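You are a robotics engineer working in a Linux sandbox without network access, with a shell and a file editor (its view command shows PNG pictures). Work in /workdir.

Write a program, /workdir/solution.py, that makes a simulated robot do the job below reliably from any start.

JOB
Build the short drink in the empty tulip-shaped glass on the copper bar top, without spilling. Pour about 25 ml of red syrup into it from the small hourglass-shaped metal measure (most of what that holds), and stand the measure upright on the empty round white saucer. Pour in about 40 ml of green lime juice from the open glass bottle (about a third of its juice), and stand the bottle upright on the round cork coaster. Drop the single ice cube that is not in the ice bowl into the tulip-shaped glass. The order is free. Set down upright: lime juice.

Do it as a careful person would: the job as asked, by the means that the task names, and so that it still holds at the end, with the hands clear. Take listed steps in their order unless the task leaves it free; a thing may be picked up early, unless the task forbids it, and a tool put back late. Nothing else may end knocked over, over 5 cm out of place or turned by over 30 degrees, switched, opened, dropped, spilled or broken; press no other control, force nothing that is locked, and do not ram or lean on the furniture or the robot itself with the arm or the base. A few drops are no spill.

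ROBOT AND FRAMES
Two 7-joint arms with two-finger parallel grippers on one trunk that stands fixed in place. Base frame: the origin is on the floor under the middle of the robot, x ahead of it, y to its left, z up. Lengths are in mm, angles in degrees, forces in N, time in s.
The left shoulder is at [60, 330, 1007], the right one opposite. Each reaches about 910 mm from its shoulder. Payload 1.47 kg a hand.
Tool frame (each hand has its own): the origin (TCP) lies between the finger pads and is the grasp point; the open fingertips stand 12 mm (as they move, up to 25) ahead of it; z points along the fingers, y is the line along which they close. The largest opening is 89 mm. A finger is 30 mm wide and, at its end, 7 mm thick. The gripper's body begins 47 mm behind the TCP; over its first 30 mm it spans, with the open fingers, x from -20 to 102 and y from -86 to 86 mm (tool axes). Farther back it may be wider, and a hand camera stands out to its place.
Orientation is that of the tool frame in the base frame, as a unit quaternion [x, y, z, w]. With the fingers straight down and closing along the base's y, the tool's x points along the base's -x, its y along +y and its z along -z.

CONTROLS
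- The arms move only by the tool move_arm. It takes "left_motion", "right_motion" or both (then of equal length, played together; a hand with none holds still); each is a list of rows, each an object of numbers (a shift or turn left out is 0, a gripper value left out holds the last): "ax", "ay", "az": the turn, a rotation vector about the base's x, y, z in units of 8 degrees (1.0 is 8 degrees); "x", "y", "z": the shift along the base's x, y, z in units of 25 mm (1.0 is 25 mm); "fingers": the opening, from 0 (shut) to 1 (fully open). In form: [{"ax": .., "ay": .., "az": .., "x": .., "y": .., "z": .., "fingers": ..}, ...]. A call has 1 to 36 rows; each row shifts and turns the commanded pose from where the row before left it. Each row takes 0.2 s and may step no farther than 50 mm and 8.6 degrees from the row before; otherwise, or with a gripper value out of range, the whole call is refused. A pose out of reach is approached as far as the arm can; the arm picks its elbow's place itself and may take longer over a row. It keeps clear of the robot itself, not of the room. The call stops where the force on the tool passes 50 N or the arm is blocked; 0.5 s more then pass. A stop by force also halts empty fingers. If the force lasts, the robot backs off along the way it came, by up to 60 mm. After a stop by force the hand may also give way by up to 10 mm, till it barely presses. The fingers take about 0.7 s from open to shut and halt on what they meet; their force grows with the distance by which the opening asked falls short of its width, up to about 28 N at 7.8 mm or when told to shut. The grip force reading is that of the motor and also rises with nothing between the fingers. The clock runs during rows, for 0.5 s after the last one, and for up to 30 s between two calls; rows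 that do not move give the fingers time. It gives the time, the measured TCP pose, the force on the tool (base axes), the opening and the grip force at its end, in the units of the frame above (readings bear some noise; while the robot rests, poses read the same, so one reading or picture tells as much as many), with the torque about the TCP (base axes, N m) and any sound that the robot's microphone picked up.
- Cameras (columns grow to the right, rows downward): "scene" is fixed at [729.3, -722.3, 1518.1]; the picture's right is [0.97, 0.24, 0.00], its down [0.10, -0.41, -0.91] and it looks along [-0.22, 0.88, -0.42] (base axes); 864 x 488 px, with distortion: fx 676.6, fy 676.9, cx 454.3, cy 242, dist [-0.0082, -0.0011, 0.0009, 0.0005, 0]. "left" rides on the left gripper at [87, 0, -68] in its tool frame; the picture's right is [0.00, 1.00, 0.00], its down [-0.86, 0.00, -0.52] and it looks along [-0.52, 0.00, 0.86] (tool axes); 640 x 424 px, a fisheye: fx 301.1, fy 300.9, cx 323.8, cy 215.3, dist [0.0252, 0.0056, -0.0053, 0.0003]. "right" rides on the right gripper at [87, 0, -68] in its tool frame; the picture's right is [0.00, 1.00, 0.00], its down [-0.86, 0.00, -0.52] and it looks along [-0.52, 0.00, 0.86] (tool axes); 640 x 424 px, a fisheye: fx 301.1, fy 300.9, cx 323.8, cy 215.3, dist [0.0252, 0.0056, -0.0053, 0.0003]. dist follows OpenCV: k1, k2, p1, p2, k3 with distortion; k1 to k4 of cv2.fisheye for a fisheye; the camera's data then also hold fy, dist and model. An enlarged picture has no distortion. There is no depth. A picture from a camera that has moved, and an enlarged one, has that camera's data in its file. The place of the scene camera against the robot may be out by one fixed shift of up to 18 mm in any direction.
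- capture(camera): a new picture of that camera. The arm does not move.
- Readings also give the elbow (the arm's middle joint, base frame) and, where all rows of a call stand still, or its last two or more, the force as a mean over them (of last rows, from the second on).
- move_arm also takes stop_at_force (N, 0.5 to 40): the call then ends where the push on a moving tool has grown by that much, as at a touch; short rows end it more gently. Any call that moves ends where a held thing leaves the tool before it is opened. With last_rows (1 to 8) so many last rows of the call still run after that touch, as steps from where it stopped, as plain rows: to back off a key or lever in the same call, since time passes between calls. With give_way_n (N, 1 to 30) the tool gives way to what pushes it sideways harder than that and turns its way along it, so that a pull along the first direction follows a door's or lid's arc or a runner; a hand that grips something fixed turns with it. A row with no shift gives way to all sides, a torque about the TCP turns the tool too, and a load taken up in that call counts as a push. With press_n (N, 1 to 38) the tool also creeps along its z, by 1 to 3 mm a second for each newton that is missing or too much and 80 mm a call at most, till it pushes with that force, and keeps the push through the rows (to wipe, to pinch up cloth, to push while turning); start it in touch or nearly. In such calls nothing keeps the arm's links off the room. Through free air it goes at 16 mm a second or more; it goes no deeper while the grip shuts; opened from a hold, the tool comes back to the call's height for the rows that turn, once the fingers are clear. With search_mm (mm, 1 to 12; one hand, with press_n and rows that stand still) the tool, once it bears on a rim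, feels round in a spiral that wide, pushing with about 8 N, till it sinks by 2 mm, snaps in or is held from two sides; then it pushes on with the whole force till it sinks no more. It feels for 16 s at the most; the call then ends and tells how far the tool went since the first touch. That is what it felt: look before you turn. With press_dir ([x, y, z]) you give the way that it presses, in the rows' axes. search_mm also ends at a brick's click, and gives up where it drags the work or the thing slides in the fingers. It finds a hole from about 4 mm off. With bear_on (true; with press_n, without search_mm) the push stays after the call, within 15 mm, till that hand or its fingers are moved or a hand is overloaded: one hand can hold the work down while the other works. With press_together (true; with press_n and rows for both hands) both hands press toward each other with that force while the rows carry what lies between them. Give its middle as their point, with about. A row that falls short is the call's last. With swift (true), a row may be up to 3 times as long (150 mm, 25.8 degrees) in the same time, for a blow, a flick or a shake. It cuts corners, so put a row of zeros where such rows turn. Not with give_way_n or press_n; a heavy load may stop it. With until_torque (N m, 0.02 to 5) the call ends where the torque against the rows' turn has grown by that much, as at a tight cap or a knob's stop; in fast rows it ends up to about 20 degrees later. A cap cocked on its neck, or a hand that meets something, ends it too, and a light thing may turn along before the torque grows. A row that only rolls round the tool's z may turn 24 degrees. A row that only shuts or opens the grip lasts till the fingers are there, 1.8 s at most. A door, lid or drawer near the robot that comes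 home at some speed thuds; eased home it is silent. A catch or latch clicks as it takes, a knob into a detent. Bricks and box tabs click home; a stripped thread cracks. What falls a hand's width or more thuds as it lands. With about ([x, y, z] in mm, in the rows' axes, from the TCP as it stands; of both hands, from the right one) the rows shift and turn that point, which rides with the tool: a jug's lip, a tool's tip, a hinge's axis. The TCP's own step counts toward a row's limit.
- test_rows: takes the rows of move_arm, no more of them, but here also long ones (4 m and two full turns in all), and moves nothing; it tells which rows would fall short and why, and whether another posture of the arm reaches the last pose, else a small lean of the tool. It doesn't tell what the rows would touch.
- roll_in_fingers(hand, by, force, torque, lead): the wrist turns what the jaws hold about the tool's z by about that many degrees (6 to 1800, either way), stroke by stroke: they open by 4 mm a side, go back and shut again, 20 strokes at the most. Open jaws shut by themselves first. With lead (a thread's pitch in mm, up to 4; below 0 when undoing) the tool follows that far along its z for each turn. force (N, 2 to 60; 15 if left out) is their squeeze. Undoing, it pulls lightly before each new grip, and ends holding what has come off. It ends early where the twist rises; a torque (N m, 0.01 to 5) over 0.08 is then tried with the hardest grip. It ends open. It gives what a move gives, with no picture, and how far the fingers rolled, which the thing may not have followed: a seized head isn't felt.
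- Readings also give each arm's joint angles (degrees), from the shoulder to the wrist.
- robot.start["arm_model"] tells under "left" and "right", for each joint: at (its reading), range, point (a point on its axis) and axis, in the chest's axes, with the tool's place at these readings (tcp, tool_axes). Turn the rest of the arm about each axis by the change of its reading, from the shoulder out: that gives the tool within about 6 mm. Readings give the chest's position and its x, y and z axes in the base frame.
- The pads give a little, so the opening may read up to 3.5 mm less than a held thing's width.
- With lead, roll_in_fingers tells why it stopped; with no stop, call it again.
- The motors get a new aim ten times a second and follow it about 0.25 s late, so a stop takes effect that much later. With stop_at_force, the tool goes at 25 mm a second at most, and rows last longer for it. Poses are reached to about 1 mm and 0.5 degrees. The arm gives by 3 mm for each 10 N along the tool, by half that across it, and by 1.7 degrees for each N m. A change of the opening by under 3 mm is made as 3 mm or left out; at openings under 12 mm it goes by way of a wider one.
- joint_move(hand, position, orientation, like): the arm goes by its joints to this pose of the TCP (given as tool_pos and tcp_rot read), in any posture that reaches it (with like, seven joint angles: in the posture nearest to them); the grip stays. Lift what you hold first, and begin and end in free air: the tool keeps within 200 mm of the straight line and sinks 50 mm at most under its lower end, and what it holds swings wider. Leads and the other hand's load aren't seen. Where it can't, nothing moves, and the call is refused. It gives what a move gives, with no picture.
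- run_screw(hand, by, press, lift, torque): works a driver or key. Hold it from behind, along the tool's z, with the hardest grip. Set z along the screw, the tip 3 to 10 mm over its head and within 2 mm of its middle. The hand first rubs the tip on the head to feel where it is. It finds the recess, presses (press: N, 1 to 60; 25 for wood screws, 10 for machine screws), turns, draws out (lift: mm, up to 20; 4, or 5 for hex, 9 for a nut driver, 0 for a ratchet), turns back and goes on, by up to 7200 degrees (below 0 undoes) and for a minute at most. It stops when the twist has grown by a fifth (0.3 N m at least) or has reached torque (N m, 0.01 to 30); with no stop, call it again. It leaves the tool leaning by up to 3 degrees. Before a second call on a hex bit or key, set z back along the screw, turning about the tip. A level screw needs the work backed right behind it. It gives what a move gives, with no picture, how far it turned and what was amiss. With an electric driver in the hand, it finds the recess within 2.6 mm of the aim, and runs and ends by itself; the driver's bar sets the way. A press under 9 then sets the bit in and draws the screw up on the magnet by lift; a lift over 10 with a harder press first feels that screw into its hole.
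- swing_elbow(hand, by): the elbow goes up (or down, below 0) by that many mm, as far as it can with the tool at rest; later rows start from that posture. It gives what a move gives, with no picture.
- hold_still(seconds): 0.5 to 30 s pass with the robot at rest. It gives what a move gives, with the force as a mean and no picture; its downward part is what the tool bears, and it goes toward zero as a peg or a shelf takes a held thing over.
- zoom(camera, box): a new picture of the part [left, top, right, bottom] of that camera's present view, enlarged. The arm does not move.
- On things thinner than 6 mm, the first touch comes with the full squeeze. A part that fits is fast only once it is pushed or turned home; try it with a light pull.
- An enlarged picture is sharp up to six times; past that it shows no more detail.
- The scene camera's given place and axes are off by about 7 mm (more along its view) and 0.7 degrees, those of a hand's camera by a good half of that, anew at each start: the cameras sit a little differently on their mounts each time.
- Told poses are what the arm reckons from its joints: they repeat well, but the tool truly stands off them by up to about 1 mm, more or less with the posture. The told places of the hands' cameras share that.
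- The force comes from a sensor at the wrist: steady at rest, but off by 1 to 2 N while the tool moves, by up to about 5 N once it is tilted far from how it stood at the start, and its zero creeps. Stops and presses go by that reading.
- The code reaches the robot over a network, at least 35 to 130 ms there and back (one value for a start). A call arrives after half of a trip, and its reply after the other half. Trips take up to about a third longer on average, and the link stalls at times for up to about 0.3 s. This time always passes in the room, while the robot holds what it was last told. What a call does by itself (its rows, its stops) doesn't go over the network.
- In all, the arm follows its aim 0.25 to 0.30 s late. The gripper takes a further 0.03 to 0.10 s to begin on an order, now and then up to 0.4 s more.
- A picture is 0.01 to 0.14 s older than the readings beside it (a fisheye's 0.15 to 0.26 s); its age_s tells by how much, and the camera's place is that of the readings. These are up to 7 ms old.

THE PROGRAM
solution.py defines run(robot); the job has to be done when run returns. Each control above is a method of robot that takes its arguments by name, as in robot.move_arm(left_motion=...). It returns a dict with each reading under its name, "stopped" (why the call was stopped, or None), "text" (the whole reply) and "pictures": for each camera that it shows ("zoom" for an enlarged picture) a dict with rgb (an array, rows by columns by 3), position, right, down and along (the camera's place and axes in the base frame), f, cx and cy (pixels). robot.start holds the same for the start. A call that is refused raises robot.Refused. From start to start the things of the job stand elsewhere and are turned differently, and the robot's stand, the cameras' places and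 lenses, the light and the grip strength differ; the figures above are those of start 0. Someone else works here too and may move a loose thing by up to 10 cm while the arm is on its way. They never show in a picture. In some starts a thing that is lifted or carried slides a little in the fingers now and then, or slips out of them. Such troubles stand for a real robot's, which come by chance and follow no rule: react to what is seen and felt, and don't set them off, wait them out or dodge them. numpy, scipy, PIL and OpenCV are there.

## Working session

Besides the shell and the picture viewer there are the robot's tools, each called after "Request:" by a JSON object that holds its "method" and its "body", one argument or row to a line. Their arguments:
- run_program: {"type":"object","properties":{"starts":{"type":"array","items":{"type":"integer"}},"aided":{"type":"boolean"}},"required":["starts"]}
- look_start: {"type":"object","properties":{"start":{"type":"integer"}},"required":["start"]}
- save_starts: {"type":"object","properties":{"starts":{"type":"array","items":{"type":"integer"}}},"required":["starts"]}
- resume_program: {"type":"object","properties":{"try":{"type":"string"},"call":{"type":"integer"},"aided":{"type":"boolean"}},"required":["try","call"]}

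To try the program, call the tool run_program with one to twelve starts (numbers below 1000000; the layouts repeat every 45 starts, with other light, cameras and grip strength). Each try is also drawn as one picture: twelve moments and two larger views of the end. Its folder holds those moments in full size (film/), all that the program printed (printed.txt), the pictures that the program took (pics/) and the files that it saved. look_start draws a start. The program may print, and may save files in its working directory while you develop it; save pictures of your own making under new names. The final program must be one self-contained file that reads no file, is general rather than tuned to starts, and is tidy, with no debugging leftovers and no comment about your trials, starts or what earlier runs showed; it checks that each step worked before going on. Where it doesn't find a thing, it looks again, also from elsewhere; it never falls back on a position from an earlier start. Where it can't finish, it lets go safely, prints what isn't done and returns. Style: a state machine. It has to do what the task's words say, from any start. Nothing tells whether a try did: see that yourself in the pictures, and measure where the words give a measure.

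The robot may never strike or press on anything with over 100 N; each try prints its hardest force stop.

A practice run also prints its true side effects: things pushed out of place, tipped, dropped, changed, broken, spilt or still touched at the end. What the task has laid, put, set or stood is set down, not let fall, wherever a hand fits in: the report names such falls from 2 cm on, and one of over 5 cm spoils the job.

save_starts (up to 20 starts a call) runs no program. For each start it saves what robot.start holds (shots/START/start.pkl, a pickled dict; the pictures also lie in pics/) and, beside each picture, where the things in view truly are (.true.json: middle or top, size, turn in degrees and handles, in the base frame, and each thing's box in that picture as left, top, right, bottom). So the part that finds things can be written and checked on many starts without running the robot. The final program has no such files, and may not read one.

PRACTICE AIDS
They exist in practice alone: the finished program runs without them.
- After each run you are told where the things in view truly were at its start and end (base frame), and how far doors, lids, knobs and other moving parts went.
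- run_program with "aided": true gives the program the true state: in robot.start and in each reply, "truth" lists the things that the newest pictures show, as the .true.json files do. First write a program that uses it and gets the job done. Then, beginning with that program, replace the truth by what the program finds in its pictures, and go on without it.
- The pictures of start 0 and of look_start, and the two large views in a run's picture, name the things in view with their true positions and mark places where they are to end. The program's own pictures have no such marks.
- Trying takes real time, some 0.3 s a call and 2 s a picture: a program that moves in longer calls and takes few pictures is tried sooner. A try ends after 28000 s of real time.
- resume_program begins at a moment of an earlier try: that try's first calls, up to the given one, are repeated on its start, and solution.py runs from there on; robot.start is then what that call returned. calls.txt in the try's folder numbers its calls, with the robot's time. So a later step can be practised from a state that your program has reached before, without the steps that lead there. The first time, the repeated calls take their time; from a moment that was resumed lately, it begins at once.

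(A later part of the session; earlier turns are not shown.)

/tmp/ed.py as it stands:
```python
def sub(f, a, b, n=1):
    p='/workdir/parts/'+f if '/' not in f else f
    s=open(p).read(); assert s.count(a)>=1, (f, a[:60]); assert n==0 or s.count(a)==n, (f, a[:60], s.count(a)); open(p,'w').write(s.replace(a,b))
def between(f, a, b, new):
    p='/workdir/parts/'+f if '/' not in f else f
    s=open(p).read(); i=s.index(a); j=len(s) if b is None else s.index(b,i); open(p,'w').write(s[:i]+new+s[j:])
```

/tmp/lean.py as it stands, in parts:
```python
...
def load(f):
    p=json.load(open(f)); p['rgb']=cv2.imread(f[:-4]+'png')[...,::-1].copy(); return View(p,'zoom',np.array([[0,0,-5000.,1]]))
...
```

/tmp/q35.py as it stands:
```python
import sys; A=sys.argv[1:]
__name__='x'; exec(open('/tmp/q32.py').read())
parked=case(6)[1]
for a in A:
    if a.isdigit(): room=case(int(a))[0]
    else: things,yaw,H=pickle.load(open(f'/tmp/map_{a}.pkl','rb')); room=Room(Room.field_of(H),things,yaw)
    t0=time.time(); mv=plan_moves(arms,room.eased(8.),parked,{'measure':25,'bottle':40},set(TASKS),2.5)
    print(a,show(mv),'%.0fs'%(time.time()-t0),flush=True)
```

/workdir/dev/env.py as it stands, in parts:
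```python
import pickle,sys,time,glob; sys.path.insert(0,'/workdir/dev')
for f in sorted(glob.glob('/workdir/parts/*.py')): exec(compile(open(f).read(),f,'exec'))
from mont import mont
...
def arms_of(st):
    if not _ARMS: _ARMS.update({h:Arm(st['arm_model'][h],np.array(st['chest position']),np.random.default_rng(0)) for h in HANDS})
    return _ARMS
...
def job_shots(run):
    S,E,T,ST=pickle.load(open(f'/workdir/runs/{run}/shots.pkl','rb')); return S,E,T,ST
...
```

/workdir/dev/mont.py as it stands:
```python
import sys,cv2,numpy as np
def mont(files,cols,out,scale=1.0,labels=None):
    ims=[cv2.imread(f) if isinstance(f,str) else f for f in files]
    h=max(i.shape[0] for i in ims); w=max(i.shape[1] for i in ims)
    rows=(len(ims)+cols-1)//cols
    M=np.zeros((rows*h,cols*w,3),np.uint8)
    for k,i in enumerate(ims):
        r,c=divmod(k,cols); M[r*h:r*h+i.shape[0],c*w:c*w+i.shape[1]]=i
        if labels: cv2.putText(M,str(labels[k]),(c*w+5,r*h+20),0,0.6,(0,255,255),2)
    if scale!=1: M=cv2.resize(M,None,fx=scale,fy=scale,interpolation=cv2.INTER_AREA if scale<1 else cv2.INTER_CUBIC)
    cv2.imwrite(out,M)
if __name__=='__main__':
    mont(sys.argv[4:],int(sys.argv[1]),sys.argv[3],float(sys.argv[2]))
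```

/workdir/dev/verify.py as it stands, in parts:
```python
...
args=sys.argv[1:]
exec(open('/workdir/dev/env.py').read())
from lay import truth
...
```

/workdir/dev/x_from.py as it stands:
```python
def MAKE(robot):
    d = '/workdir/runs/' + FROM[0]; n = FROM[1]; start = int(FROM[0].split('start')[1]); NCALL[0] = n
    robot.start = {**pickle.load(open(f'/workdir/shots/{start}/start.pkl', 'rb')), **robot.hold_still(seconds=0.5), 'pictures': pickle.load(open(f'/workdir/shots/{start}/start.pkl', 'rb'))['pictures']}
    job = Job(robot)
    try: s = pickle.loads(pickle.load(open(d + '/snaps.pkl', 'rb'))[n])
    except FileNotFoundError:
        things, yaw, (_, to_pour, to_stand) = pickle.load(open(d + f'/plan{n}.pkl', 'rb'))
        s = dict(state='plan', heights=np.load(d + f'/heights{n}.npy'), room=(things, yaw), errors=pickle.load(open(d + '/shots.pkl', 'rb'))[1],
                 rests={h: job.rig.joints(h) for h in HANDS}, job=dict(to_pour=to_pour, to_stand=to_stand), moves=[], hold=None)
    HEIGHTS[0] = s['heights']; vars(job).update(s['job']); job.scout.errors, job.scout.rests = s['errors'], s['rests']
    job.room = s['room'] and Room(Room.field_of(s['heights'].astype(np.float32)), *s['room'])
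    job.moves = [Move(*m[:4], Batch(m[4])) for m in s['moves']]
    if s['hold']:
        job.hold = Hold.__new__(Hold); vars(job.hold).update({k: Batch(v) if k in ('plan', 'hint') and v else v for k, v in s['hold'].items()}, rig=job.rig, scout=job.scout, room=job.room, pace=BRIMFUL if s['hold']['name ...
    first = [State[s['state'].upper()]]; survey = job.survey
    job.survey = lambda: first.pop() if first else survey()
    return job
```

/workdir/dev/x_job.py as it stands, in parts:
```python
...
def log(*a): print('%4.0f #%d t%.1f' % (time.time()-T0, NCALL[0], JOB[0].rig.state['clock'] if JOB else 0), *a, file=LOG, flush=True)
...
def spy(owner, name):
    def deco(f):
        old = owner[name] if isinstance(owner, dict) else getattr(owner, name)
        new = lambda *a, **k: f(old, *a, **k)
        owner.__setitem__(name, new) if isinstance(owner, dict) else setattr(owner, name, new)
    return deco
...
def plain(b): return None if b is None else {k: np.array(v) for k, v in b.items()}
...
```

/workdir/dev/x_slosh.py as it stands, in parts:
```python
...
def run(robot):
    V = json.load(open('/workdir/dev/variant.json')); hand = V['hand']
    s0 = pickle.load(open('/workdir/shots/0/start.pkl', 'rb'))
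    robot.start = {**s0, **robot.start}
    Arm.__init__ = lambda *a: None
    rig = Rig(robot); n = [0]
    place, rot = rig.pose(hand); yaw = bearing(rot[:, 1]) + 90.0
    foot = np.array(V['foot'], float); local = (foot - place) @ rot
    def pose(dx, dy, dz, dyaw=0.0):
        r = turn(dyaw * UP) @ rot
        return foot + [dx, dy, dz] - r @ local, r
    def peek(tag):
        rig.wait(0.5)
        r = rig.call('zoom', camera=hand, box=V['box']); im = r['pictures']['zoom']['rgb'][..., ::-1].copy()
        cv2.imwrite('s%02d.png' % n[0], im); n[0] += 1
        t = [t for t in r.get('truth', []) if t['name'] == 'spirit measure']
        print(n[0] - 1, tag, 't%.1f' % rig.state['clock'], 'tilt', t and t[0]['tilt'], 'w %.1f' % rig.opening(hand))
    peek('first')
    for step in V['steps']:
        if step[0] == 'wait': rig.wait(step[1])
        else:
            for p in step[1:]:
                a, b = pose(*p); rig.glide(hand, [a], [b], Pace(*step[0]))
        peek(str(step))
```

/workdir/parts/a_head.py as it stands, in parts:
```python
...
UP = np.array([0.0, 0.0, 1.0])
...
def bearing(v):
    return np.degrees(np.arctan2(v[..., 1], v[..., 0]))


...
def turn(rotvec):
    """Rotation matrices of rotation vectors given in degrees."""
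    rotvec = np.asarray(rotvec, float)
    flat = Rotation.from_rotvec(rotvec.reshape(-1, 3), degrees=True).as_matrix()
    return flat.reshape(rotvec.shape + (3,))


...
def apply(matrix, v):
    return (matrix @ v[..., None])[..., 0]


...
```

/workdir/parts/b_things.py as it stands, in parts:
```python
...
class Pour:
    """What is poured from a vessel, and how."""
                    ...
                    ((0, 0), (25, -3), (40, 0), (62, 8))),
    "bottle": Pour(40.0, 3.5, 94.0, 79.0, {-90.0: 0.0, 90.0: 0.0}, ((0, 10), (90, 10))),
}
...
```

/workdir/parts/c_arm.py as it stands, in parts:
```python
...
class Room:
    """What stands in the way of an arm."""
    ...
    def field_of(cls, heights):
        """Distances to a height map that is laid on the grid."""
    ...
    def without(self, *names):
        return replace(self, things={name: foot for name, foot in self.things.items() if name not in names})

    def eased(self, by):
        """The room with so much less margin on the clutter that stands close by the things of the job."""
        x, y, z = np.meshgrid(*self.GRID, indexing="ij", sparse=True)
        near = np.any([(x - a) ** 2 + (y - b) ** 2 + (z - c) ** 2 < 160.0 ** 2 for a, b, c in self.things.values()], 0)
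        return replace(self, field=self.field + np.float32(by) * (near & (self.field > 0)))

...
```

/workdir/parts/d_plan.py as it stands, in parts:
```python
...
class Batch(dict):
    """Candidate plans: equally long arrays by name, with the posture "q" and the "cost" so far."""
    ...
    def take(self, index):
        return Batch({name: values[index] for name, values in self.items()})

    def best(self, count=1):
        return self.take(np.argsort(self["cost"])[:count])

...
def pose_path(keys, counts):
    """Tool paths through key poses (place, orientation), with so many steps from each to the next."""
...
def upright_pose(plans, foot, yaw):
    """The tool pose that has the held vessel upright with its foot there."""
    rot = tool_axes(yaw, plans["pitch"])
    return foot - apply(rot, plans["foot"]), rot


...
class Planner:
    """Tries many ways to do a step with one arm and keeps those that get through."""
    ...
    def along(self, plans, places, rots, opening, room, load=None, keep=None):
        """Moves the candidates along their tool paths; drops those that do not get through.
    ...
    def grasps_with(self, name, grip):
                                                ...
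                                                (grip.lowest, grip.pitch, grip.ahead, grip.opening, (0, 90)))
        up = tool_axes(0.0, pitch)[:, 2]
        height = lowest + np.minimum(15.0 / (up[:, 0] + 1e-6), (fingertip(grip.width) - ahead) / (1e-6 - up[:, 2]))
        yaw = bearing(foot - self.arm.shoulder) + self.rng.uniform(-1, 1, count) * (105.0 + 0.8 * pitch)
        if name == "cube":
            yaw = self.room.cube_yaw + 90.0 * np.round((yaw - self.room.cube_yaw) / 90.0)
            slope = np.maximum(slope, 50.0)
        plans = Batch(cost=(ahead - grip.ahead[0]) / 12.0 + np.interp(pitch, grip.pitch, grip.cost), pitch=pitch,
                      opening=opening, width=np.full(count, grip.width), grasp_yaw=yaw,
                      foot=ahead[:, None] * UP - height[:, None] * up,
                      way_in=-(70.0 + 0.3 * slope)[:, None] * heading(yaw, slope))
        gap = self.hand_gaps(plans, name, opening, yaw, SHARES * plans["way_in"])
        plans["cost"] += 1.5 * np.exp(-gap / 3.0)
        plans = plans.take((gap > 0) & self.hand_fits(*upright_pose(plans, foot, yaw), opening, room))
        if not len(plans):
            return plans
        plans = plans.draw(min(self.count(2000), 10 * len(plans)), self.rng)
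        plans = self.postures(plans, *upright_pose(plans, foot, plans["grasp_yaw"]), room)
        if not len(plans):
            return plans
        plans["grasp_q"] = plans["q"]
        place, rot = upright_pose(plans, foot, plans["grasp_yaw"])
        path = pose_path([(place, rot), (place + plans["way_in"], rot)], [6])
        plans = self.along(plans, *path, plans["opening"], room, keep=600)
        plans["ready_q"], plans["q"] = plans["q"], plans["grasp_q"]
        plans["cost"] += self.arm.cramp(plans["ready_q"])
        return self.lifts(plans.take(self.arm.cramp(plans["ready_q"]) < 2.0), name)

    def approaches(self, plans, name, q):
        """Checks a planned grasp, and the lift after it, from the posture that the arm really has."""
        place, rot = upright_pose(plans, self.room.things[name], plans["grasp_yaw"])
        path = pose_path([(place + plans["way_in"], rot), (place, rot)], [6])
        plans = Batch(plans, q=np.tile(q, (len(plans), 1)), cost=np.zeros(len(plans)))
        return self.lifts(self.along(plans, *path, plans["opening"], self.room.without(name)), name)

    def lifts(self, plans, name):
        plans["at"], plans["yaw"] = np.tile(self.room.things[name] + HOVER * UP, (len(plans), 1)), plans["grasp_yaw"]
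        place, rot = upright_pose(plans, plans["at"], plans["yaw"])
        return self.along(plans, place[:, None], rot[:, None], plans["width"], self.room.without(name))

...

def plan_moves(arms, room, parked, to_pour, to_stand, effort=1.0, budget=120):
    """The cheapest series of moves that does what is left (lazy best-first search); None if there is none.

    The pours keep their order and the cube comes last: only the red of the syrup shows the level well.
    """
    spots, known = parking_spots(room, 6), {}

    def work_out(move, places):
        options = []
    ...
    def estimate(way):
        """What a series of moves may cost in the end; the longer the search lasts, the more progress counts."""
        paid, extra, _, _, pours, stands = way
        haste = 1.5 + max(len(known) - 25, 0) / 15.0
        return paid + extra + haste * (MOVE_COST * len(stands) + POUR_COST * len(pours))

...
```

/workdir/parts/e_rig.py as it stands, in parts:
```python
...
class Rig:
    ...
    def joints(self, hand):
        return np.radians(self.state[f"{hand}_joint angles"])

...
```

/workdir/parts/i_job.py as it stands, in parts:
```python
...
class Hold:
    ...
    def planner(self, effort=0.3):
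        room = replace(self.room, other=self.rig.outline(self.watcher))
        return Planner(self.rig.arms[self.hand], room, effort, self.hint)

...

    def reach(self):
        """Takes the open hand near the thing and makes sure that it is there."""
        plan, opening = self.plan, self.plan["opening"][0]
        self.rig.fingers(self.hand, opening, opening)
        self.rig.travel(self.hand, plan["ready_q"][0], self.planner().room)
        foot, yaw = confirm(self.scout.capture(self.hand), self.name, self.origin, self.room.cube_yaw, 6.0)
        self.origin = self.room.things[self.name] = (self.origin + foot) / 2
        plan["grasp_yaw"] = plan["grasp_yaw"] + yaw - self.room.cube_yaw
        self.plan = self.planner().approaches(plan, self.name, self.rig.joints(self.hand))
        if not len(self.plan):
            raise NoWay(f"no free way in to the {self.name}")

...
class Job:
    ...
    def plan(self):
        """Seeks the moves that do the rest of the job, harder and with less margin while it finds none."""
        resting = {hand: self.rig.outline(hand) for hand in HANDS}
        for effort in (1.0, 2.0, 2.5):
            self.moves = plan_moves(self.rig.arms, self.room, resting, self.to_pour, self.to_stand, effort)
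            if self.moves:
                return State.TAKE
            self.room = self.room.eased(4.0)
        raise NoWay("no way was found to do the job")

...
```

```bash
cd /workdir && export OMP_NUM_THREADS=1 OPENBLAS_NUM_THREADS=1 && cat /tmp/o35.txt | tail -5; pkill -f q35.py; python3 - <<'EOF'
exec(open('/tmp/ed.py').read())
sub('d_plan.py','haste = 1.5 + max(len(known) - 25, 0) / 15.0','haste = 1.5 + max(len(known) - 50, 0) / 15.0')
sub('d_plan.py','effort=1.0, budget=120','effort=1.0, budget=150')
sub('d_plan.py','path = pose_path([(place, rot), (place + plans["way_in"], rot)], [6])\n        plans = self.along(plans, *path, plans["opening"], room, keep=600)',
 'path = pose_path([(place, rot), (place, rot), (place + plans["way_in"], rot)], [1, 5])\n        plans = self.along(plans, *path, plans["opening"], room, keep=600)')
between('d_plan.py','    def approaches(self','    def lifts(self','''    def approaches(self, plan, name, q, turned):
        """The planned grasp of a thing that is turned by so much, or one near it, from the posture that the arm has."""
        asides = np.linspace(-6.0, 6.0, 9)
        plans, turns = plan.take([0] * len(asides)), turned + asides
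        plans.update(q=np.tile(q, (len(plans), 1)), cost=np.abs(asides), grasp_yaw=plans["grasp_yaw"] + turns,
                     way_in=apply(turn(turns[:, None] * UP), plans["way_in"]))
        place, rot = upright_pose(plans, self.room.things[name], plans["grasp_yaw"])
        ready = place + plans["way_in"], rot
        path = pose_path([ready, ready, (place, rot)], [1, 5])
        return self.lifts(self.along(plans, *path, plans["opening"], self.room.without(name)), name).best()

''')
import glob
f=[p for p in glob.glob('/workdir/parts/*.py') if 'def reach(self)' in open(p).read()][0]
sub(f,'''        plan["grasp_yaw"] = plan["grasp_yaw"] + yaw - self.room.cube_yaw
        self.plan = self.planner().approaches(plan, self.name, self.rig.joints(self.hand))
''','''        self.plan = self.planner().approaches(plan, self.name, self.rig.joints(self.hand), yaw - self.room.cube_yaw)
''')
sub('i_job.py','for effort in (1.0, 2.0, 2.5):','for effort in (1.0, 2.0, 2.5, 2.5):')
sub('b_things.py','Pour(40.0, 3.5,','Pour(40.0, 4.5,')
EOF
awk 'length>120' parts/*.py
cat > /tmp/q36.py <<'EOF'
exec(open('/workdir/dev/env.py').read())
arms=arms_of(pickle.load(open(f'/workdir/shots/0/start.pkl','rb')))
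d='/workdir/runs/087_start208'
plan,name,q,things,cy,other=pickle.load(open(d+'/barred210.pkl','rb'))
t0,y0,_=pickle.load(open(d+'/plan98.pkl','rb'))
H=np.load(d+'/heights98.npy').astype(np.float32)
room=replace(Room(Room.field_of(H),t0,y0).eased(4.),things=things,other=other).eased(3.)
mv=pickle.loads(pickle.load(open(d+'/snaps.pkl','rb'))[98])['moves']
print('planned yaw',mv[-1][4]['grasp_yaw'],'barred yaw',plan['grasp_yaw'],'cube yaw',cy, 'true -147 mod 90 =',-147%90)
turned=(plan['grasp_yaw']-mv[-1][4]['grasp_yaw'])[0]
r=Planner(arms['left'],room,0.3).approaches(Batch(mv[-1][4]),name,q,turned); print(len(r), r['grasp_yaw'], r['cost'])
EOF
python3 /tmp/q36.py
```

```text
212a bR>[645 -92] w71 p10 c1.3 | mLP>S w27 p29 c22.7 | bLP>S w71 p19 c5.4 | cR>S w26 p45 c3.8 158s
212b bL>[556  -2] w71 p10 c1.2 | cL>[556 177] w26 p68 c0.8 | mLP>S w27 p30 c26.7 | bLP>S w71 p17 c5.2 | cR>S w26 p47 c3.7 202s
212a bR>[555 -92] w71 p13 c1.1 | mLP>S w27 p19 c24.6 | bLP>S w71 p13 c5.2 | cR>S w26 p48 c3.9 146s
212b bR>[646 -92] w71 p17 c1.2 | mLP>S w27 p29 c22.5 | bLP>S w71 p18 c5.1 | cR>S w26 p46 c3.8 135s
planned yaw [-66.4] barred yaw [-57.6] cube yaw 23.615029261334627 true -147 mod 90 = 33
0 [] []
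```

```bash
cd /workdir && export OMP_NUM_THREADS=1 OPENBLAS_NUM_THREADS=1 && python3 - <<'EOF'
exec(open('/tmp/ed.py').read())
sub('d_plan.py','asides = np.linspace(-6.0, 6.0, 9)','asides = np.r_[-turned, np.linspace(-7.5, 7.5, 11)]')
EOF
python3 /tmp/q36.py
cat > dev/x_way.py <<'EOF'
@spy(Planner, 'approaches')
def _(old, self, plans, name, q, turned):
    r = old(self, plans, name, q, turned)
    log('   approach turned %.1f' % turned, 'aside %.1f cost %.1f' % (r['grasp_yaw'][0] - plans['grasp_yaw'][0] - turned, r['cost'][0]) if len(r) else 'BARRED')
    if not len(r): pickle.dump((plain(plans), name, q, turned, self.room.things, self.room.cube_yaw, self.room.other), open('barred%d.pkl' % NCALL[0], 'wb'))
    return r
EOF
python3 dev/build.py dev/x_job.py dev/x_way.py; diff <(cat /tmp/parts_v4/*.py) <(cat parts/*.py) | head -120
```

```text
planned yaw [-66.4] barred yaw [-57.6] cube yaw 23.615029261334627 true -147 mod 90 = 33
1 [-65.1] [11.]
2108 lines
7d6
< import heapq
242c241
<     "bottle": Pour(40.0, 3.5, 94.0, 79.0, {-90.0: 0.0, 90.0: 0.0}, ((0, 10), (90, 10))),
---
>     "bottle": Pour(40.0, 4.5, 94.0, 79.0, {-90.0: 0.0, 90.0: 0.0}, ((0, 10), (90, 10))),
675c674
<         path = pose_path([(place, rot), (place + plans["way_in"], rot)], [6])
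---
>         path = pose_path([(place, rot), (place, rot), (place + plans["way_in"], rot)], [1, 5])
681,682c680,685
<     def approaches(self, plans, name, q):
<         """Checks a planned grasp, and the lift after it, from the posture that the arm really has."""
---
>     def approaches(self, plan, name, q, turned):
>         """The planned grasp of a thing that is turned by so much, or one near it, from the posture that the arm has."""
>         asides = np.r_[-turned, np.linspace(-7.5, 7.5, 11)]
>         plans, turns = plan.take([0] * len(asides)), turned + asides
>         plans.update(q=np.tile(q, (len(plans), 1)), cost=np.abs(asides), grasp_yaw=plans["grasp_yaw"] + turns,
>                      way_in=apply(turn(turns[:, None] * UP), plans["way_in"]))
684,686c687,689
<         path = pose_path([(place + plans["way_in"], rot), (place, rot)], [6])
<         plans = Batch(plans, q=np.tile(q, (len(plans), 1)), cost=np.zeros(len(plans)))
<         return self.lifts(self.along(plans, *path, plans["opening"], self.room.without(name)), name)
---
>         ready = place + plans["way_in"], rot
>         path = pose_path([ready, ready, (place, rot)], [1, 5])
>         return self.lifts(self.along(plans, *path, plans["opening"], self.room.without(name)), name).best()
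803c806
< def plan_moves(arms, room, parked, to_pour, to_stand, effort=1.0, budget=120):
---
> def plan_moves(arms, room, parked, to_pour, to_stand, effort=1.0, budget=150):
808c811
<     spots, known, order = parking_spots(room, 6), {}, itertools.count()
---
>     spots, known = parking_spots(room, 6), {}
824,825c827,831
<     def estimate(paid, pours, stands):
<         return paid + 1.5 * (MOVE_COST * len(stands) + POUR_COST * len(pours))
---
>     def estimate(way):
>         """What a series of moves may cost in the end; the longer the search lasts, the more progress counts."""
>         paid, extra, _, _, pours, stands = way
>         haste = 1.5 + max(len(known) - 50, 0) / 15.0
>         return paid + extra + haste * (MOVE_COST * len(stands) + POUR_COST * len(pours))
831,833c837,839
<     queue = [(0.0, next(order), 0.0, [], room.things, list(to_pour), set(to_stand))]
<     while queue and len(known) < budget:
<         _, _, paid, moves, places, pours, stands = heapq.heappop(queue)
---
>     ways = [(0.0, 0.0, [], room.things, list(to_pour), set(to_stand))]
>     while ways and len(known) < budget:
>         paid, _, moves, places, pours, stands = ways.pop(np.argmin([estimate(way) for way in ways]))
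838,842c844,845
<                 places = {**places, move.name: move.plan["stand_at"][0]}
<                 pours = pours[move.pours:]
<                 stands = stands - {move.name} if move.spot is None else stands
<                 paid += cost + MOVE_COST - 4.0
<                 heapq.heappush(queue, (estimate(paid, pours, stands), next(order), paid, moves, places, pours, stands))
---
>                 ways.append((paid + cost + MOVE_COST - 4.0, 0.0, moves, {**places, move.name: move.plan["stand_at"][0]},
>                              pours[move.pours:], stands - {move.name} if move.spot is None else stands))
854,856c857
<             for extra, move in options:
<                 heapq.heappush(queue, (estimate(paid, pours, stands) + extra, next(order), paid,
<                                        moves + [move], places, pours, stands))
---
>             ways += [(paid, extra, moves + [move], places, pours, stands) for extra, move in options]
1609,1610c1610
<         plan["grasp_yaw"] = plan["grasp_yaw"] + yaw - self.room.cube_yaw
<         self.plan = self.planner().approaches(plan, self.name, self.rig.joints(self.hand))
---
>         self.plan = self.planner().approaches(plan, self.name, self.rig.joints(self.hand), yaw - self.room.cube_yaw)
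1799c1799
<         for effort in (1.0, 2.0, 2.5):
---
>         for effort in (1.0, 2.0, 2.5, 2.5):
```

```bash
cd /workdir && sed -i 's/rot)\], \[1, 5\])/rot)], [1, 6])/' parts/d_plan.py && grep -n '\[1, [56]\]' parts/d_plan.py && python3 dev/build.py dev/x_job.py dev/x_way.py; pgrep -fa python | head
```

```text
195:        path = pose_path([(place, rot), (place, rot), (place + plans["way_in"], rot)], [1, 6])
209:        path = pose_path([ready, ready, (place, rot)], [1, 6])
2108 lines
```

Request:
{"method": "run_program", "body": {
  "starts": [212,208,210,178],
  "aided": true
}}

```text
start 212: the program ran to its end; ended at 546 s after 297 calls; force stops 0; side effects: none; picture: runs/088_start212/film.png
truly, at the start (base frame, mm): spirit measure middle [661.0, 313.0, 984.0], turned -64.0 degrees; tulip glass middle [774.0, -52.0, 995.0], turned -37.0 degrees; saucer middle [947.0, 213.0, 950.0], turned 145.0 degrees; lime juice bottle middle [614.0, 119.0, 1025.0], turned 139.0 degrees; coaster middle [736.0, 84.0, 943.0], turned -77.0 degrees; ice cube middle [536.0, 224.0, 952.0], turned -15.0 degrees; mint sprig middle [588.0, 340.0, 1106.0], turned 64.0 degrees; bottle cap middle [556.0, 466.0, 1106.0], turned 100.0 degrees; long mocktail middle [588.0, 340.0, 1018.0], turned 90.0 degrees; nozzle cap middle [639.0, 436.0, 1113.0], turned 90.0 degrees; glass bottle middle [556.0, 466.0, 1025.0], turned 100.0 degrees
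truly, at the end (base frame, mm): spirit measure middle [943.0, 211.0, 990.0], turned -127.0 degrees; tulip glass middle [774.0, -52.0, 995.0], turned -37.0 degrees; saucer middle [947.0, 213.0, 950.0], turned 145.0 degrees; lime juice bottle middle [738.0, 83.0, 1030.0], turned 135.0 degrees; coaster middle [736.0, 84.0, 943.0], turned -77.0 degrees; bottle cap middle [556.0, 466.0, 1106.0], turned 100.0 degrees; tea carafe middle [610.0, -710.0, 1065.0], turned 90.0 degrees; nozzle cap middle [639.0, 436.0, 1113.0], turned 90.0 degrees; steel straw middle [585.0, -830.0, 1043.0], turned 108.0 degrees; shaker top middle [600.0, -585.0, 1004.0], turned 90.0 degrees; steel straw middle [590.0, -837.0, 1043.0], turned -38.0 degrees; steel straw middle [565.0, -860.0, 1044.0], turned -144.0 degrees; glass bottle middle [556.0, 466.0, 1025.0], turned 100.0 degrees; straw pot middle [575.0, -845.0, 1002.0], turned 90.0 degrees; mint sprig middle [588.0, 340.0, 1106.0], turned 64.0 degrees; shaker tin middle [665.0, -470.0, 1027.0], turned 90.0 degrees

start 208: the program ran to its end; ended at 427 s after 236 calls; force stops 0; side effects: none; picture: runs/088_start208/film.png
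truly, at the start (base frame, mm): spirit measure middle [703.0, 310.0, 984.0], turned -152.0 degrees; tulip glass middle [431.0, -18.0, 995.0], turned 27.0 degrees; saucer middle [875.0, 149.0, 950.0], turned -180.0 degrees; lime juice bottle middle [566.0, 317.0, 1025.0], turned 74.0 degrees; coaster middle [583.0, 45.0, 943.0], turned 177.0 degrees; ice cube middle [501.0, -108.0, 952.0], turned -147.0 degrees; mint sprig middle [438.0, 390.0, 1106.0], turned 64.0 degrees; long mocktail middle [438.0, 390.0, 1018.0], turned 90.0 degrees; bottle cap middle [406.0, 516.0, 1106.0], turned 100.0 degrees; nozzle cap middle [525.0, -288.0, 1113.0], turned 90.0 degrees; nozzle cap middle [489.0, 486.0, 1113.0], turned 90.0 degrees; juice cup middle [472.0, -182.0, 975.0], turned 90.0 degrees; glass bottle middle [406.0, 516.0, 1025.0], turned 100.0 degrees; tea syrup bottle middle [489.0, 486.0, 1021.0], turned 90.0 degrees; hibiscus syrup bottle middle [525.0, -288.0, 1021.0], turned 90.0 degrees; cocktail strainer middle [418.0, -271.0, 947.0], turned 90.0 degrees
truly, at the end (base frame, mm): spirit measure middle [873.0, 151.0, 990.0], turned 158.0 degrees; tulip glass middle [431.0, -18.0, 995.0], turned 27.0 degrees; saucer middle [875.0, 149.0, 950.0], turned -180.0 degrees; lime juice bottle middle [584.0, 46.0, 1030.0], turned 11.0 degrees; coaster middle [583.0, 45.0, 943.0], turned 177.0 degrees; ice cube middle [429.0, -12.0, 970.0], turned -167.0 degrees; bottle cap middle [406.0, 516.0, 1106.0], turned 100.0 degrees; nozzle cap middle [489.0, 486.0, 1113.0], turned 90.0 degrees; tea carafe middle [460.0, -660.0, 1065.0], turned 90.0 degrees; steel straw middle [435.0, -780.0, 1043.0], turned 108.0 degrees; tin lid middle [627.0, 485.0, 1085.0], turned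 59.0 degrees; steel straw middle [440.0, -788.0, 1043.0], turned -38.0 degrees; steel straw middle [414.0, -810.0, 1044.0], turned -144.0 degrees; shaker top middle [450.0, -535.0, 1004.0], turned 90.0 degrees; mint sprig middle [438.0, 390.0, 1106.0], turned 64.0 degrees; highball glass middle [630.0, -635.0, 1018.0], turned 90.0 degrees

start 210: the program ran to its end; ended at 640 s after 371 calls; force stops 0; side effects: none; picture: runs/088_start210/film.png
truly, at the start (base frame, mm): spirit measure middle [426.0, 130.0, 984.0], turned -171.0 degrees; tulip glass middle [526.0, 117.0, 995.0], turned -86.0 degrees; saucer middle [720.0, 226.0, 950.0], turned -99.0 degrees; lime juice bottle middle [469.0, 219.0, 1025.0], turned -14.0 degrees; coaster middle [867.0, -33.0, 943.0], turned -70.0 degrees; ice cube middle [415.0, -105.0, 952.0], turned -44.0 degrees; mint sprig middle [438.0, 390.0, 1106.0], turned 64.0 degrees; long mocktail middle [438.0, 390.0, 1018.0], turned 90.0 degrees; nozzle cap middle [525.0, -288.0, 1113.0], turned 90.0 degrees; juice cup middle [472.0, -182.0, 975.0], turned 90.0 degrees; bottle cap middle [406.0, 516.0, 1106.0], turned 100.0 degrees; nozzle cap middle [489.0, 486.0, 1113.0], turned 90.0 degrees; hibiscus syrup bottle middle [525.0, -288.0, 1021.0], turned 90.0 degrees; tin lid middle [666.0, -156.0, 1085.0], turned 118.0 degrees; cocktail strainer middle [418.0, -271.0, 947.0], turned 90.0 degrees; tea syrup bottle middle [489.0, 486.0, 1021.0], turned 90.0 degrees
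truly, at the end (base frame, mm): spirit measure middle [720.0, 224.0, 990.0], turned -160.0 degrees; tulip glass middle [545.0, 122.0, 995.0], turned -88.0 degrees; saucer middle [720.0, 226.0, 950.0], turned -99.0 degrees; lime juice bottle middle [869.0, -33.0, 1030.0], turned -35.0 degrees; coaster middle [867.0, -33.0, 943.0], turned -70.0 degrees; ice cube middle [544.0, 115.0, 973.0], turned -34.0 degrees; bottle cap middle [406.0, 516.0, 1106.0], turned 100.0 degrees; nozzle cap middle [489.0, 486.0, 1113.0], turned 90.0 degrees; tea carafe middle [460.0, -660.0, 1065.0], turned 90.0 degrees; tin lid middle [627.0, 485.0, 1085.0], turned 59.0 degrees; steel straw middle [435.0, -780.0, 1043.0], turned 108.0 degrees; steel straw middle [440.0, -788.0, 1043.0], turned -38.0 degrees; mint sprig middle [438.0, 390.0, 1106.0], turned 64.0 degrees; shaker top middle [450.0, -535.0, 1004.0], turned 90.0 degrees; highball glass middle [630.0, -635.0, 1018.0], turned 90.0 degrees; tea syrup bottle middle [489.0, 486.0, 1021.0], turned 90.0 degrees
truly, parts that move: tea cupboard drawer slides from 0 (shut) to 475 (open) mm: 0 at the start, 0 to 0 on the way, 0 at the end
Setback in state POUR: the glass is not seen where it was.

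start 178: the program ran to its end; ended at 509 s after 271 calls; force stops 0; side effects: none; picture: runs/088_start178/film.png
truly, at the start (base frame, mm): spirit measure middle [620.0, 327.0, 984.0], turned -132.0 degrees; tulip glass middle [501.0, -67.0, 995.0], turned -27.0 degrees; saucer middle [850.0, 202.0, 950.0], turned -47.0 degrees; lime juice bottle middle [549.0, 222.0, 1025.0], turned 168.0 degrees; coaster middle [677.0, 3.0, 943.0], turned -57.0 degrees; ice cube middle [494.0, 44.0, 952.0], turned 45.0 degrees; mint sprig middle [438.0, 390.0, 1106.0], turned 64.0 degrees; nozzle cap middle [525.0, -288.0, 1113.0], turned 90.0 degrees; juice cup middle [472.0, -182.0, 975.0], turned 90.0 degrees; tin lid middle [666.0, -156.0, 1085.0], turned 118.0 degrees; hibiscus syrup bottle middle [525.0, -288.0, 1021.0], turned 90.0 degrees; long mocktail middle [438.0, 390.0, 1018.0], turned 90.0 degrees; cocktail strainer middle [418.0, -271.0, 947.0], turned 90.0 degrees; bottle cap middle [406.0, 516.0, 1106.0], turned 100.0 degrees; nozzle cap middle [489.0, 486.0, 1113.0], turned 90.0 degrees
truly, at the end (base frame, mm): spirit measure middle [846.0, 203.0, 990.0], turned -109.0 degrees; tulip glass middle [501.0, -67.0, 995.0], turned -27.0 degrees; saucer middle [850.0, 202.0, 950.0], turned -47.0 degrees; lime juice bottle middle [680.0, 2.0, 1030.0], turned 124.0 degrees; coaster middle [677.0, 3.0, 943.0], turned -57.0 degrees; ice cube middle [497.0, -69.0, 971.0], turned 14.0 degrees; bottle cap middle [406.0, 516.0, 1106.0], turned 100.0 degrees; nozzle cap middle [489.0, 486.0, 1113.0], turned 90.0 degrees; tea carafe middle [460.0, -660.0, 1065.0], turned 90.0 degrees; steel straw middle [435.0, -780.0, 1043.0], turned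 108.0 degrees; tin lid middle [627.0, 485.0, 1085.0], turned 59.0 degrees; steel straw middle [440.0, -788.0, 1043.0], turned -38.0 degrees; steel straw middle [414.0, -810.0, 1044.0], turned -144.0 degrees; shaker top middle [450.0, -535.0, 1004.0], turned 90.0 degrees; mint sprig middle [438.0, 390.0, 1106.0], turned 64.0 degrees; highball glass middle [630.0, -635.0, 1018.0], turned 90.0 degrees
```

```bash
cd /workdir && for s in 212 208 210 178; do echo == $s; grep -hE 'approach|plan |TROUBLE|MOVED|level|END|drift' runs/088_start$s/log.txt | cut -c1-190; done; grep -B8 -A3 MOVED runs/088_start210/log.txt | cut -c1-170 | head -30
```

```text
== 212
 180 #96 t102.9    plan 
 187 #96 t102.9    plan 
 457 #96 t102.9    plan bR>[556 -93] w71 p19 c1.1 | cL>[556  86] w26 p63 c1.0 | mLP>S w27 p20 c21.8 | bLP>S w71 p13 c5.2 | cR>S w26 p45 c3.5
 471 #104 t144.7    approach turned 0.0 aside 0.0 cost 0.3
 506 #128 t190.4    approach turned -2.9 aside 0.0 cost 0.4
 547 #152 t232.5    approach turned 0.0 aside 0.0 cost 3.5
 667 #169 t306.1    drift 26 from [-117.  -39.  130.   87.  -36.   -4.   66.] thought [-136.  -40.  164.   59.  -32.   57.   11.] got [-128.  -41.  150.   60.  -22.   54.    7.]
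 678 #173 t312.8    level 0.0 -> 20.1, poured 24.9 ml
 745 #208 t376.8    approach turned 0.0 aside 0.0 cost 0.3
 786 #224 t410.6    level 18.5 -> 18.5, poured 0.0 ml
 808 #228 t418.4    level 18.5 -> 20.1, poured 4.7 ml
 831 #232 t426.4    level 20.1 -> 24.6, poured 18.9 ml
 855 #236 t434.4    level 24.6 -> 29.1, poured 32.8 ml
 879 #240 t442.8    level 29.1 -> 32.3, poured 42.3 ml
 931 #275 t505.3    approach turned -0.1 aside 0.0 cost 0.3
 966 #297 t546.3 END {} set()
== 208
 136 #97 t104.8    plan 
 196 #97 t104.8    plan mLP>S w27 p22 c7.6 | bLP>S w71 p19 c6.9 | cL>S w26 p79 c8.8
 208 #102 t141.8    approach turned 0.0 aside 0.0 cost 0.7
 293 #123 t212.1    level 0.0 -> 19.6, poured 23.4 ml
 334 #152 t267.0    approach turned 0.0 aside 0.0 cost 0.3
 374 #169 t304.8    level 20.0 -> 20.0, poured 0.0 ml
 397 #173 t312.6    level 20.0 -> 22.6, poured 8.2 ml
 424 #177 t320.7    level 22.6 -> 28.1, poured 25.3 ml
 450 #181 t328.8    level 28.1 -> 31.6, poured 35.8 ml
 507 #213 t389.1    approach turned 7.7 aside -6.0 cost 9.9
 537 #236 t426.8 END {} set()
== 210
 209 #95 t100.2    plan mLP>S w27 p19 c6.0 | bRP>S w71 p13 c6.8 | cL>S w26 p51 c4.1
 223 #104 t143.8    approach turned 0.0 aside 0.0 cost 0.4
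 251 #108 t169.8    MOVED tulip glass [526.0, 117.0, 995.0] [548.0, 122.0, 997.0]
 260 #114 t177.6   TROUBLE the glass is not seen where it was
 273 #117 t188.9    MOVED tulip glass [548.0, 122.0, 997.0] [545.0, 122.0, 995.0]
 435 #224 t322.7    plan mLP>S w27 p19 c6.4 | bRP>S w71 p13 c6.8 | cL>S w26 p63 c4.1
 454 #235 t367.1    approach turned 0.0 aside 0.0 cost 0.5
 509 #251 t410.4    level 0.0 -> 19.9, poured 24.3 ml
 549 #283 t468.3    approach turned 0.0 aside 0.0 cost 0.3
 586 #303 t507.3    level 19.5 -> 19.5, poured 0.0 ml
 606 #307 t515.1    level 19.5 -> 20.0, poured 1.5 ml
 632 #311 t523.2    level 20.0 -> 25.6, poured 19.1 ml
 658 #315 t531.4    level 25.6 -> 30.6, poured 34.4 ml
 682 #319 t539.6    level 30.6 -> 32.5, poured 40.0 ml
 730 #348 t597.9    approach turned -10.1 aside 0.0 cost 0.5
 758 #371 t639.6 END {} set()
== 178
 224 #95 t103.2    plan bL>[562 173] w71 p12 c1.4 | mLP>S w27 p17 c11.7 | bLP>S w71 p23 c6.6 | cL>S w26 p46 c3.6
 235 #101 t141.2    approach turned 0.0 aside 0.0 cost 0.3
 268 #123 t183.9    approach turned 0.0 aside -1.5 cost 4.5
 407 #145 t268.4    level 0.0 -> 19.3, poured 22.5 ml
 473 #179 t331.8    approach turned 0.0 aside 0.0 cost 0.3
 515 #197 t370.3    level 18.3 -> 18.3, poured 0.0 ml
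 538 #201 t378.2    level 18.3 -> 21.1, poured 8.4 ml
 565 #205 t386.3    level 21.1 -> 26.2, poured 24.5 ml
 589 #209 t394.4    level 26.2 -> 29.5, poured 34.6 ml
 612 #213 t402.6    level 29.5 -> 30.8, poured 38.5 ml
 663 #246 t463.9    approach turned 11.0 aside 0.0 cost 0.4
 691 #271 t508.6 END {} set()
  93 #95 t100.2    find bottle [469.  218.2 940. ] err [ 0.  -0.8]
  97 #95 t100.2    find cube [ 415.2 -105.2  940. ] err [ 0.2 -0.2]
 173 #95 t100.2 PLAN
 209 #95 t100.2    plan mLP>S w27 p19 c6.0 | bRP>S w71 p13 c6.8 | cL>S w26 p51 c4.1
 209 #95 t100.2 TAKE
 223 #104 t143.8    confirm measure match 0.38 off [ 1.7 -0.6] err [ 1.1 -1.8]
 223 #104 t143.8    approach turned 0.0 aside 0.0 cost 0.4
 229 #107 t153.6 BRING measure left width 28.5
 251 #108 t169.8    MOVED tulip glass [526.0, 117.0, 995.0] [548.0, 122.0, 997.0]
 251 #109 t169.8 POUR measure left width 28.8
 259 #113 t177.6    watch right away 721 elev 33 from -86 hidden 0.00
 260 #114 t177.6    confirm glass match 0.18 off [18.  -0.5] err [-3.9 -6.4]
 260 #114 t177.6   TROUBLE the glass is not seen where it was
 260 #114 t177.6 RECOVER measure left width 28.8
 273 #117 t188.9    MOVED tulip glass [548.0, 122.0, 997.0] [545.0, 122.0, 995.0]
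 296 #122 t206.2    lowered [0.3 0.2 9.5]
 304 #130 t221.4 SURVEY
 383 #224 t322.7    find coaster [867.6 -33.6 940. ] err [ 0.6 -0.6]
```

```bash
cd /workdir && export OMP_NUM_THREADS=1 && ls runs/088_start210/film | tr '\n' ' '; sed -n '103,123p' runs/088_start210/calls.txt | tr '\n' ';'; echo; cat runs/072_start210/printed.txt; cat > /tmp/q37.py <<'EOF'
exec(open('/workdir/dev/env.py').read())
d='/workdir/runs/088_start210'
J=pickle.load(open(d+'/joints.pkl','rb')); S=pickle.load(open(d+'/snaps.pkl','rb'))
for n,c,k,st in J:
    if 104<=n<=122:
        q,p,R,o,f=st['left']; print(n,c,len(k.get('left_motion',[])),p,'yaw %.0f'%(bearing(R[:,1])+90),'w %.1f'%o)
h=pickle.loads(S[109])['hold']; print({k:h['plan'][k][0] for k in ('pour_feet','pour_yaws','pour_side','pour_level','pour_pulls','foot','pitch')}); print(pickle.loads(S[109])['room'])
sh,E,T,_=job_shots('088_start210')
for s in sh:
    if 100<=s['call']<=135: print(s['call'],s['hand'],s['state'],s['truth']['glass']['centre'],s['truth']['glass'].get('tilt'),s['truth']['measure']['centre'],s['truth']['measure'].get('tilt'))
EOF
python3 /tmp/q37.py; ls runs/088_start210/pics | awk -F_ '$1>=118 && $1<=150' | grep png | tr '\n' ' '
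```

```text
00_0s.png 01_22s.png 02_44s.png 03_67s.png 04_91s.png 05_149s.png 06_205s.png 07_255s.png 08_317s.png 09_422s.png 10_522s.png 11_640s.png 103 143.8 s hold_still;104 143.9 s capture;105 146.8 s move_arm;106 149.3 s move_arm;107 153.6 s move_arm;108 162.4 s move_arm;109 169.8 s move_arm;110 171.8 s joint_move;111 173.8 s joint_move;112 175.9 s joint_move;113 177.6 s hold_still;114 177.7 s zoom;115 179.3 s hold_still;116 181.1 s joint_move;117 183.4 s joint_move;118 188.9 s move_arm;119 194.3 s move_arm;120 202.0 s move_arm;121 204.9 s move_arm;122 206.2 s move_arm;123 207.9 s move_arm;
Setback in state TAKE: no free way in to the cube.
104 capture 0 [ 418.8  122.8 1072.6] yaw 37 w 58.9
105 move_arm 11 [421.1 126.  975.9] yaw 37 w 58.9
106 move_arm 8 [421.2 126.  975.8] yaw 37 w 28.5
107 move_arm 18 [ 421.9  125.1 1001.5] yaw 37 w 28.5
108 move_arm 35 [ 421.3  124.8 1094.7] yaw 37 w 28.8
109 move_arm 34 [ 503.   101.6 1095.1] yaw 32 w 28.8
110 joint_move 0 [ 503.2  101.6 1095.1] yaw 31 w 28.8
111 joint_move 0 [ 503.2  101.5 1094.9] yaw 31 w 28.8
112 joint_move 0 [ 503.1  101.5 1095. ] yaw 31 w 28.8
113 hold_still 0 [ 503.1  101.5 1095. ] yaw 31 w 28.8
114 zoom 0 [ 503.1  101.5 1095. ] yaw 31 w 28.8
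115 hold_still 0 [ 503.1  101.5 1095. ] yaw 31 w 28.8
116 joint_move 0 [ 503.   101.4 1095. ] yaw 31 w 28.8
117 joint_move 0 [ 503.   101.5 1094.9] yaw 31 w 28.8
118 move_arm 24 [ 462.5  113.4 1095.2] yaw 34 w 28.8
119 move_arm 24 [ 422.6  125.5 1095.7] yaw 37 w 28.8
120 move_arm 35 [ 423.1  125.5 1000.9] yaw 37 w 28.8
121 move_arm 21 [421.6 125.  986.9] yaw 37 w 28.5
122 move_arm 12 [422.2 125.5 985.8] yaw 37 w 27.2
{'pour_feet': array([[ 426.4,  128.3,  965.2],
       [ 426.4,  128.3, 1059. ],
       [ 466.9,  116.4, 1059. ],
       [ 507.3,  104.5, 1059. ],
       [ 507.3,  104.5, 1059. ]]), 'pour_yaws': array([36.9, 36.9, 34.2, 31.6, 31.6]), 'pour_side': np.float64(0.0), 'pour_level': np.float64(0.0), 'pour_pulls': array([0., 0.]), 'foot': array([-32.5,   0. ,  17. ]), 'pitch': np.float64(19.201351785139963)}
({'coaster': array([867.4, -33.7, 940. ]), 'saucer': array([720.1, 225. , 940. ]), 'glass': array([526.1, 116.1, 940. ]), 'measure': array([426.2, 128.5, 940. ]), 'bottle': array([469. , 218.2, 940. ]), 'cube': array([ 415.2, -105.2,  940. ])}, np.float64(31.241646356735103))
104 left take [526.0, 117.0, 995.0] 0 [426.0, 130.0, 984.0] 0
114 right pour [548.0, 122.0, 997.0] 6 [508.0, 104.0, 1092.0] 3
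132 left survey [545.0, 122.0, 995.0] 0 [427.0, 130.0, 984.0] 0
134 right survey [545.0, 122.0, 995.0] 0 [427.0, 130.0, 984.0] 0
123_left.png 136_zoom.png 
```

View /workdir/runs/088_start210/pics/136_zoom.png

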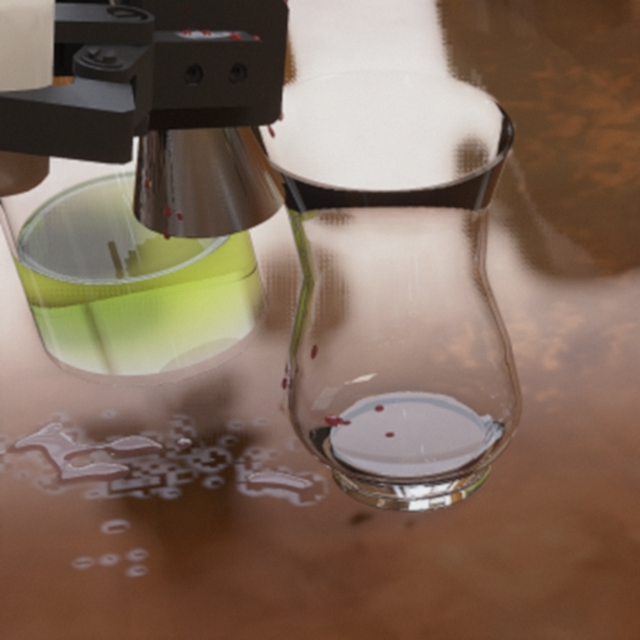

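```bash
cd /workdir && pgrep -fa 'tmp/q' ; grep -h ' sunk ' runs/*/log.txt | awk '{print $(NF-2), $NF}' | tr '\n' ';' | head -c 1500; echo; grep -h 'lowered' runs/0[4-8]*/log.txt | sed 's/.*\[//;s/\]//' | awk '$3>4{printf "%s ",$3} END{print "of",NR}'; grep -n "held_points\|\.sag" parts/*.py
```

```text
5.7 8.2;0.5 0.2;3.4 3.0;-1.2 -1.2;0.4 0.7;0.2 0.4;0.7 0.9;0.7 0.0;1.2 -0.7;-0.0 -0.5;0.8 -0.7;1.2 -0.2;0.3 1.0;-1.4 0.1;-0.4 0.5;-0.3 0.3;4.5 0.2;-4.3 -1.0;4.6 -0.0;3.7 -0.2;-0.1 0.1;0.2 -0.6;-1.0 -0.4;-0.5 -0.0;0.0 0.2;-3.8 -0.1;-0.5 -0.6;0.3 0.5;0.7 0.3;1.3 0.1;0.1 -0.5;2.6 1.4;0.4 -0.4;-1.3 -0.4;-2.5 0.1;0.3 -0.1;-1.9 0.5;1.0 -0.4;3.7 -0.6;-0.7 0.5;1.3 1.4;2.9 -0.6;
97.1 6.3 4.5 9.4 6.2 4.4 8.2 15. 5.1 5.2 8.3 4.7 5.8 4.5 4.2 5.4 6.9 4.3 9.5 4.3 6.4 7. of 126
parts/d_plan.py:50:def held_points(plans, name, spacing=30.0):
parts/d_plan.py:53:    return plans["foot"][:, None] + np.r_[skin, skin[:9] - TASKS[name].sag * UP] @ tool_axes(0.0, plans["pitch"])
parts/d_plan.py:68:    (hand, radii), skin = hand_balls(plans["width"]), held_points(plans, vessel, 14.0)
parts/d_plan.py:232:                          self.room.without(name), held_points(plans, name), keep=100)
parts/d_plan.py:257:        plans = self.along(plans, *path, plans["width"], room, held_points(plans, name), keep=100)
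parts/d_plan.py:291:        over[:, 2] = np.maximum(over[:, 2] + HOVER, top + max(task.sag + 6.0, 16.0))
parts/i_job.py:80:        load = tcp[:, None] + held_points(self.plan, self.name)[0] @ np.swapaxes(tool, 1, 2)
parts/i_job.py:260:        if TASKS[hold.name].sag:
```

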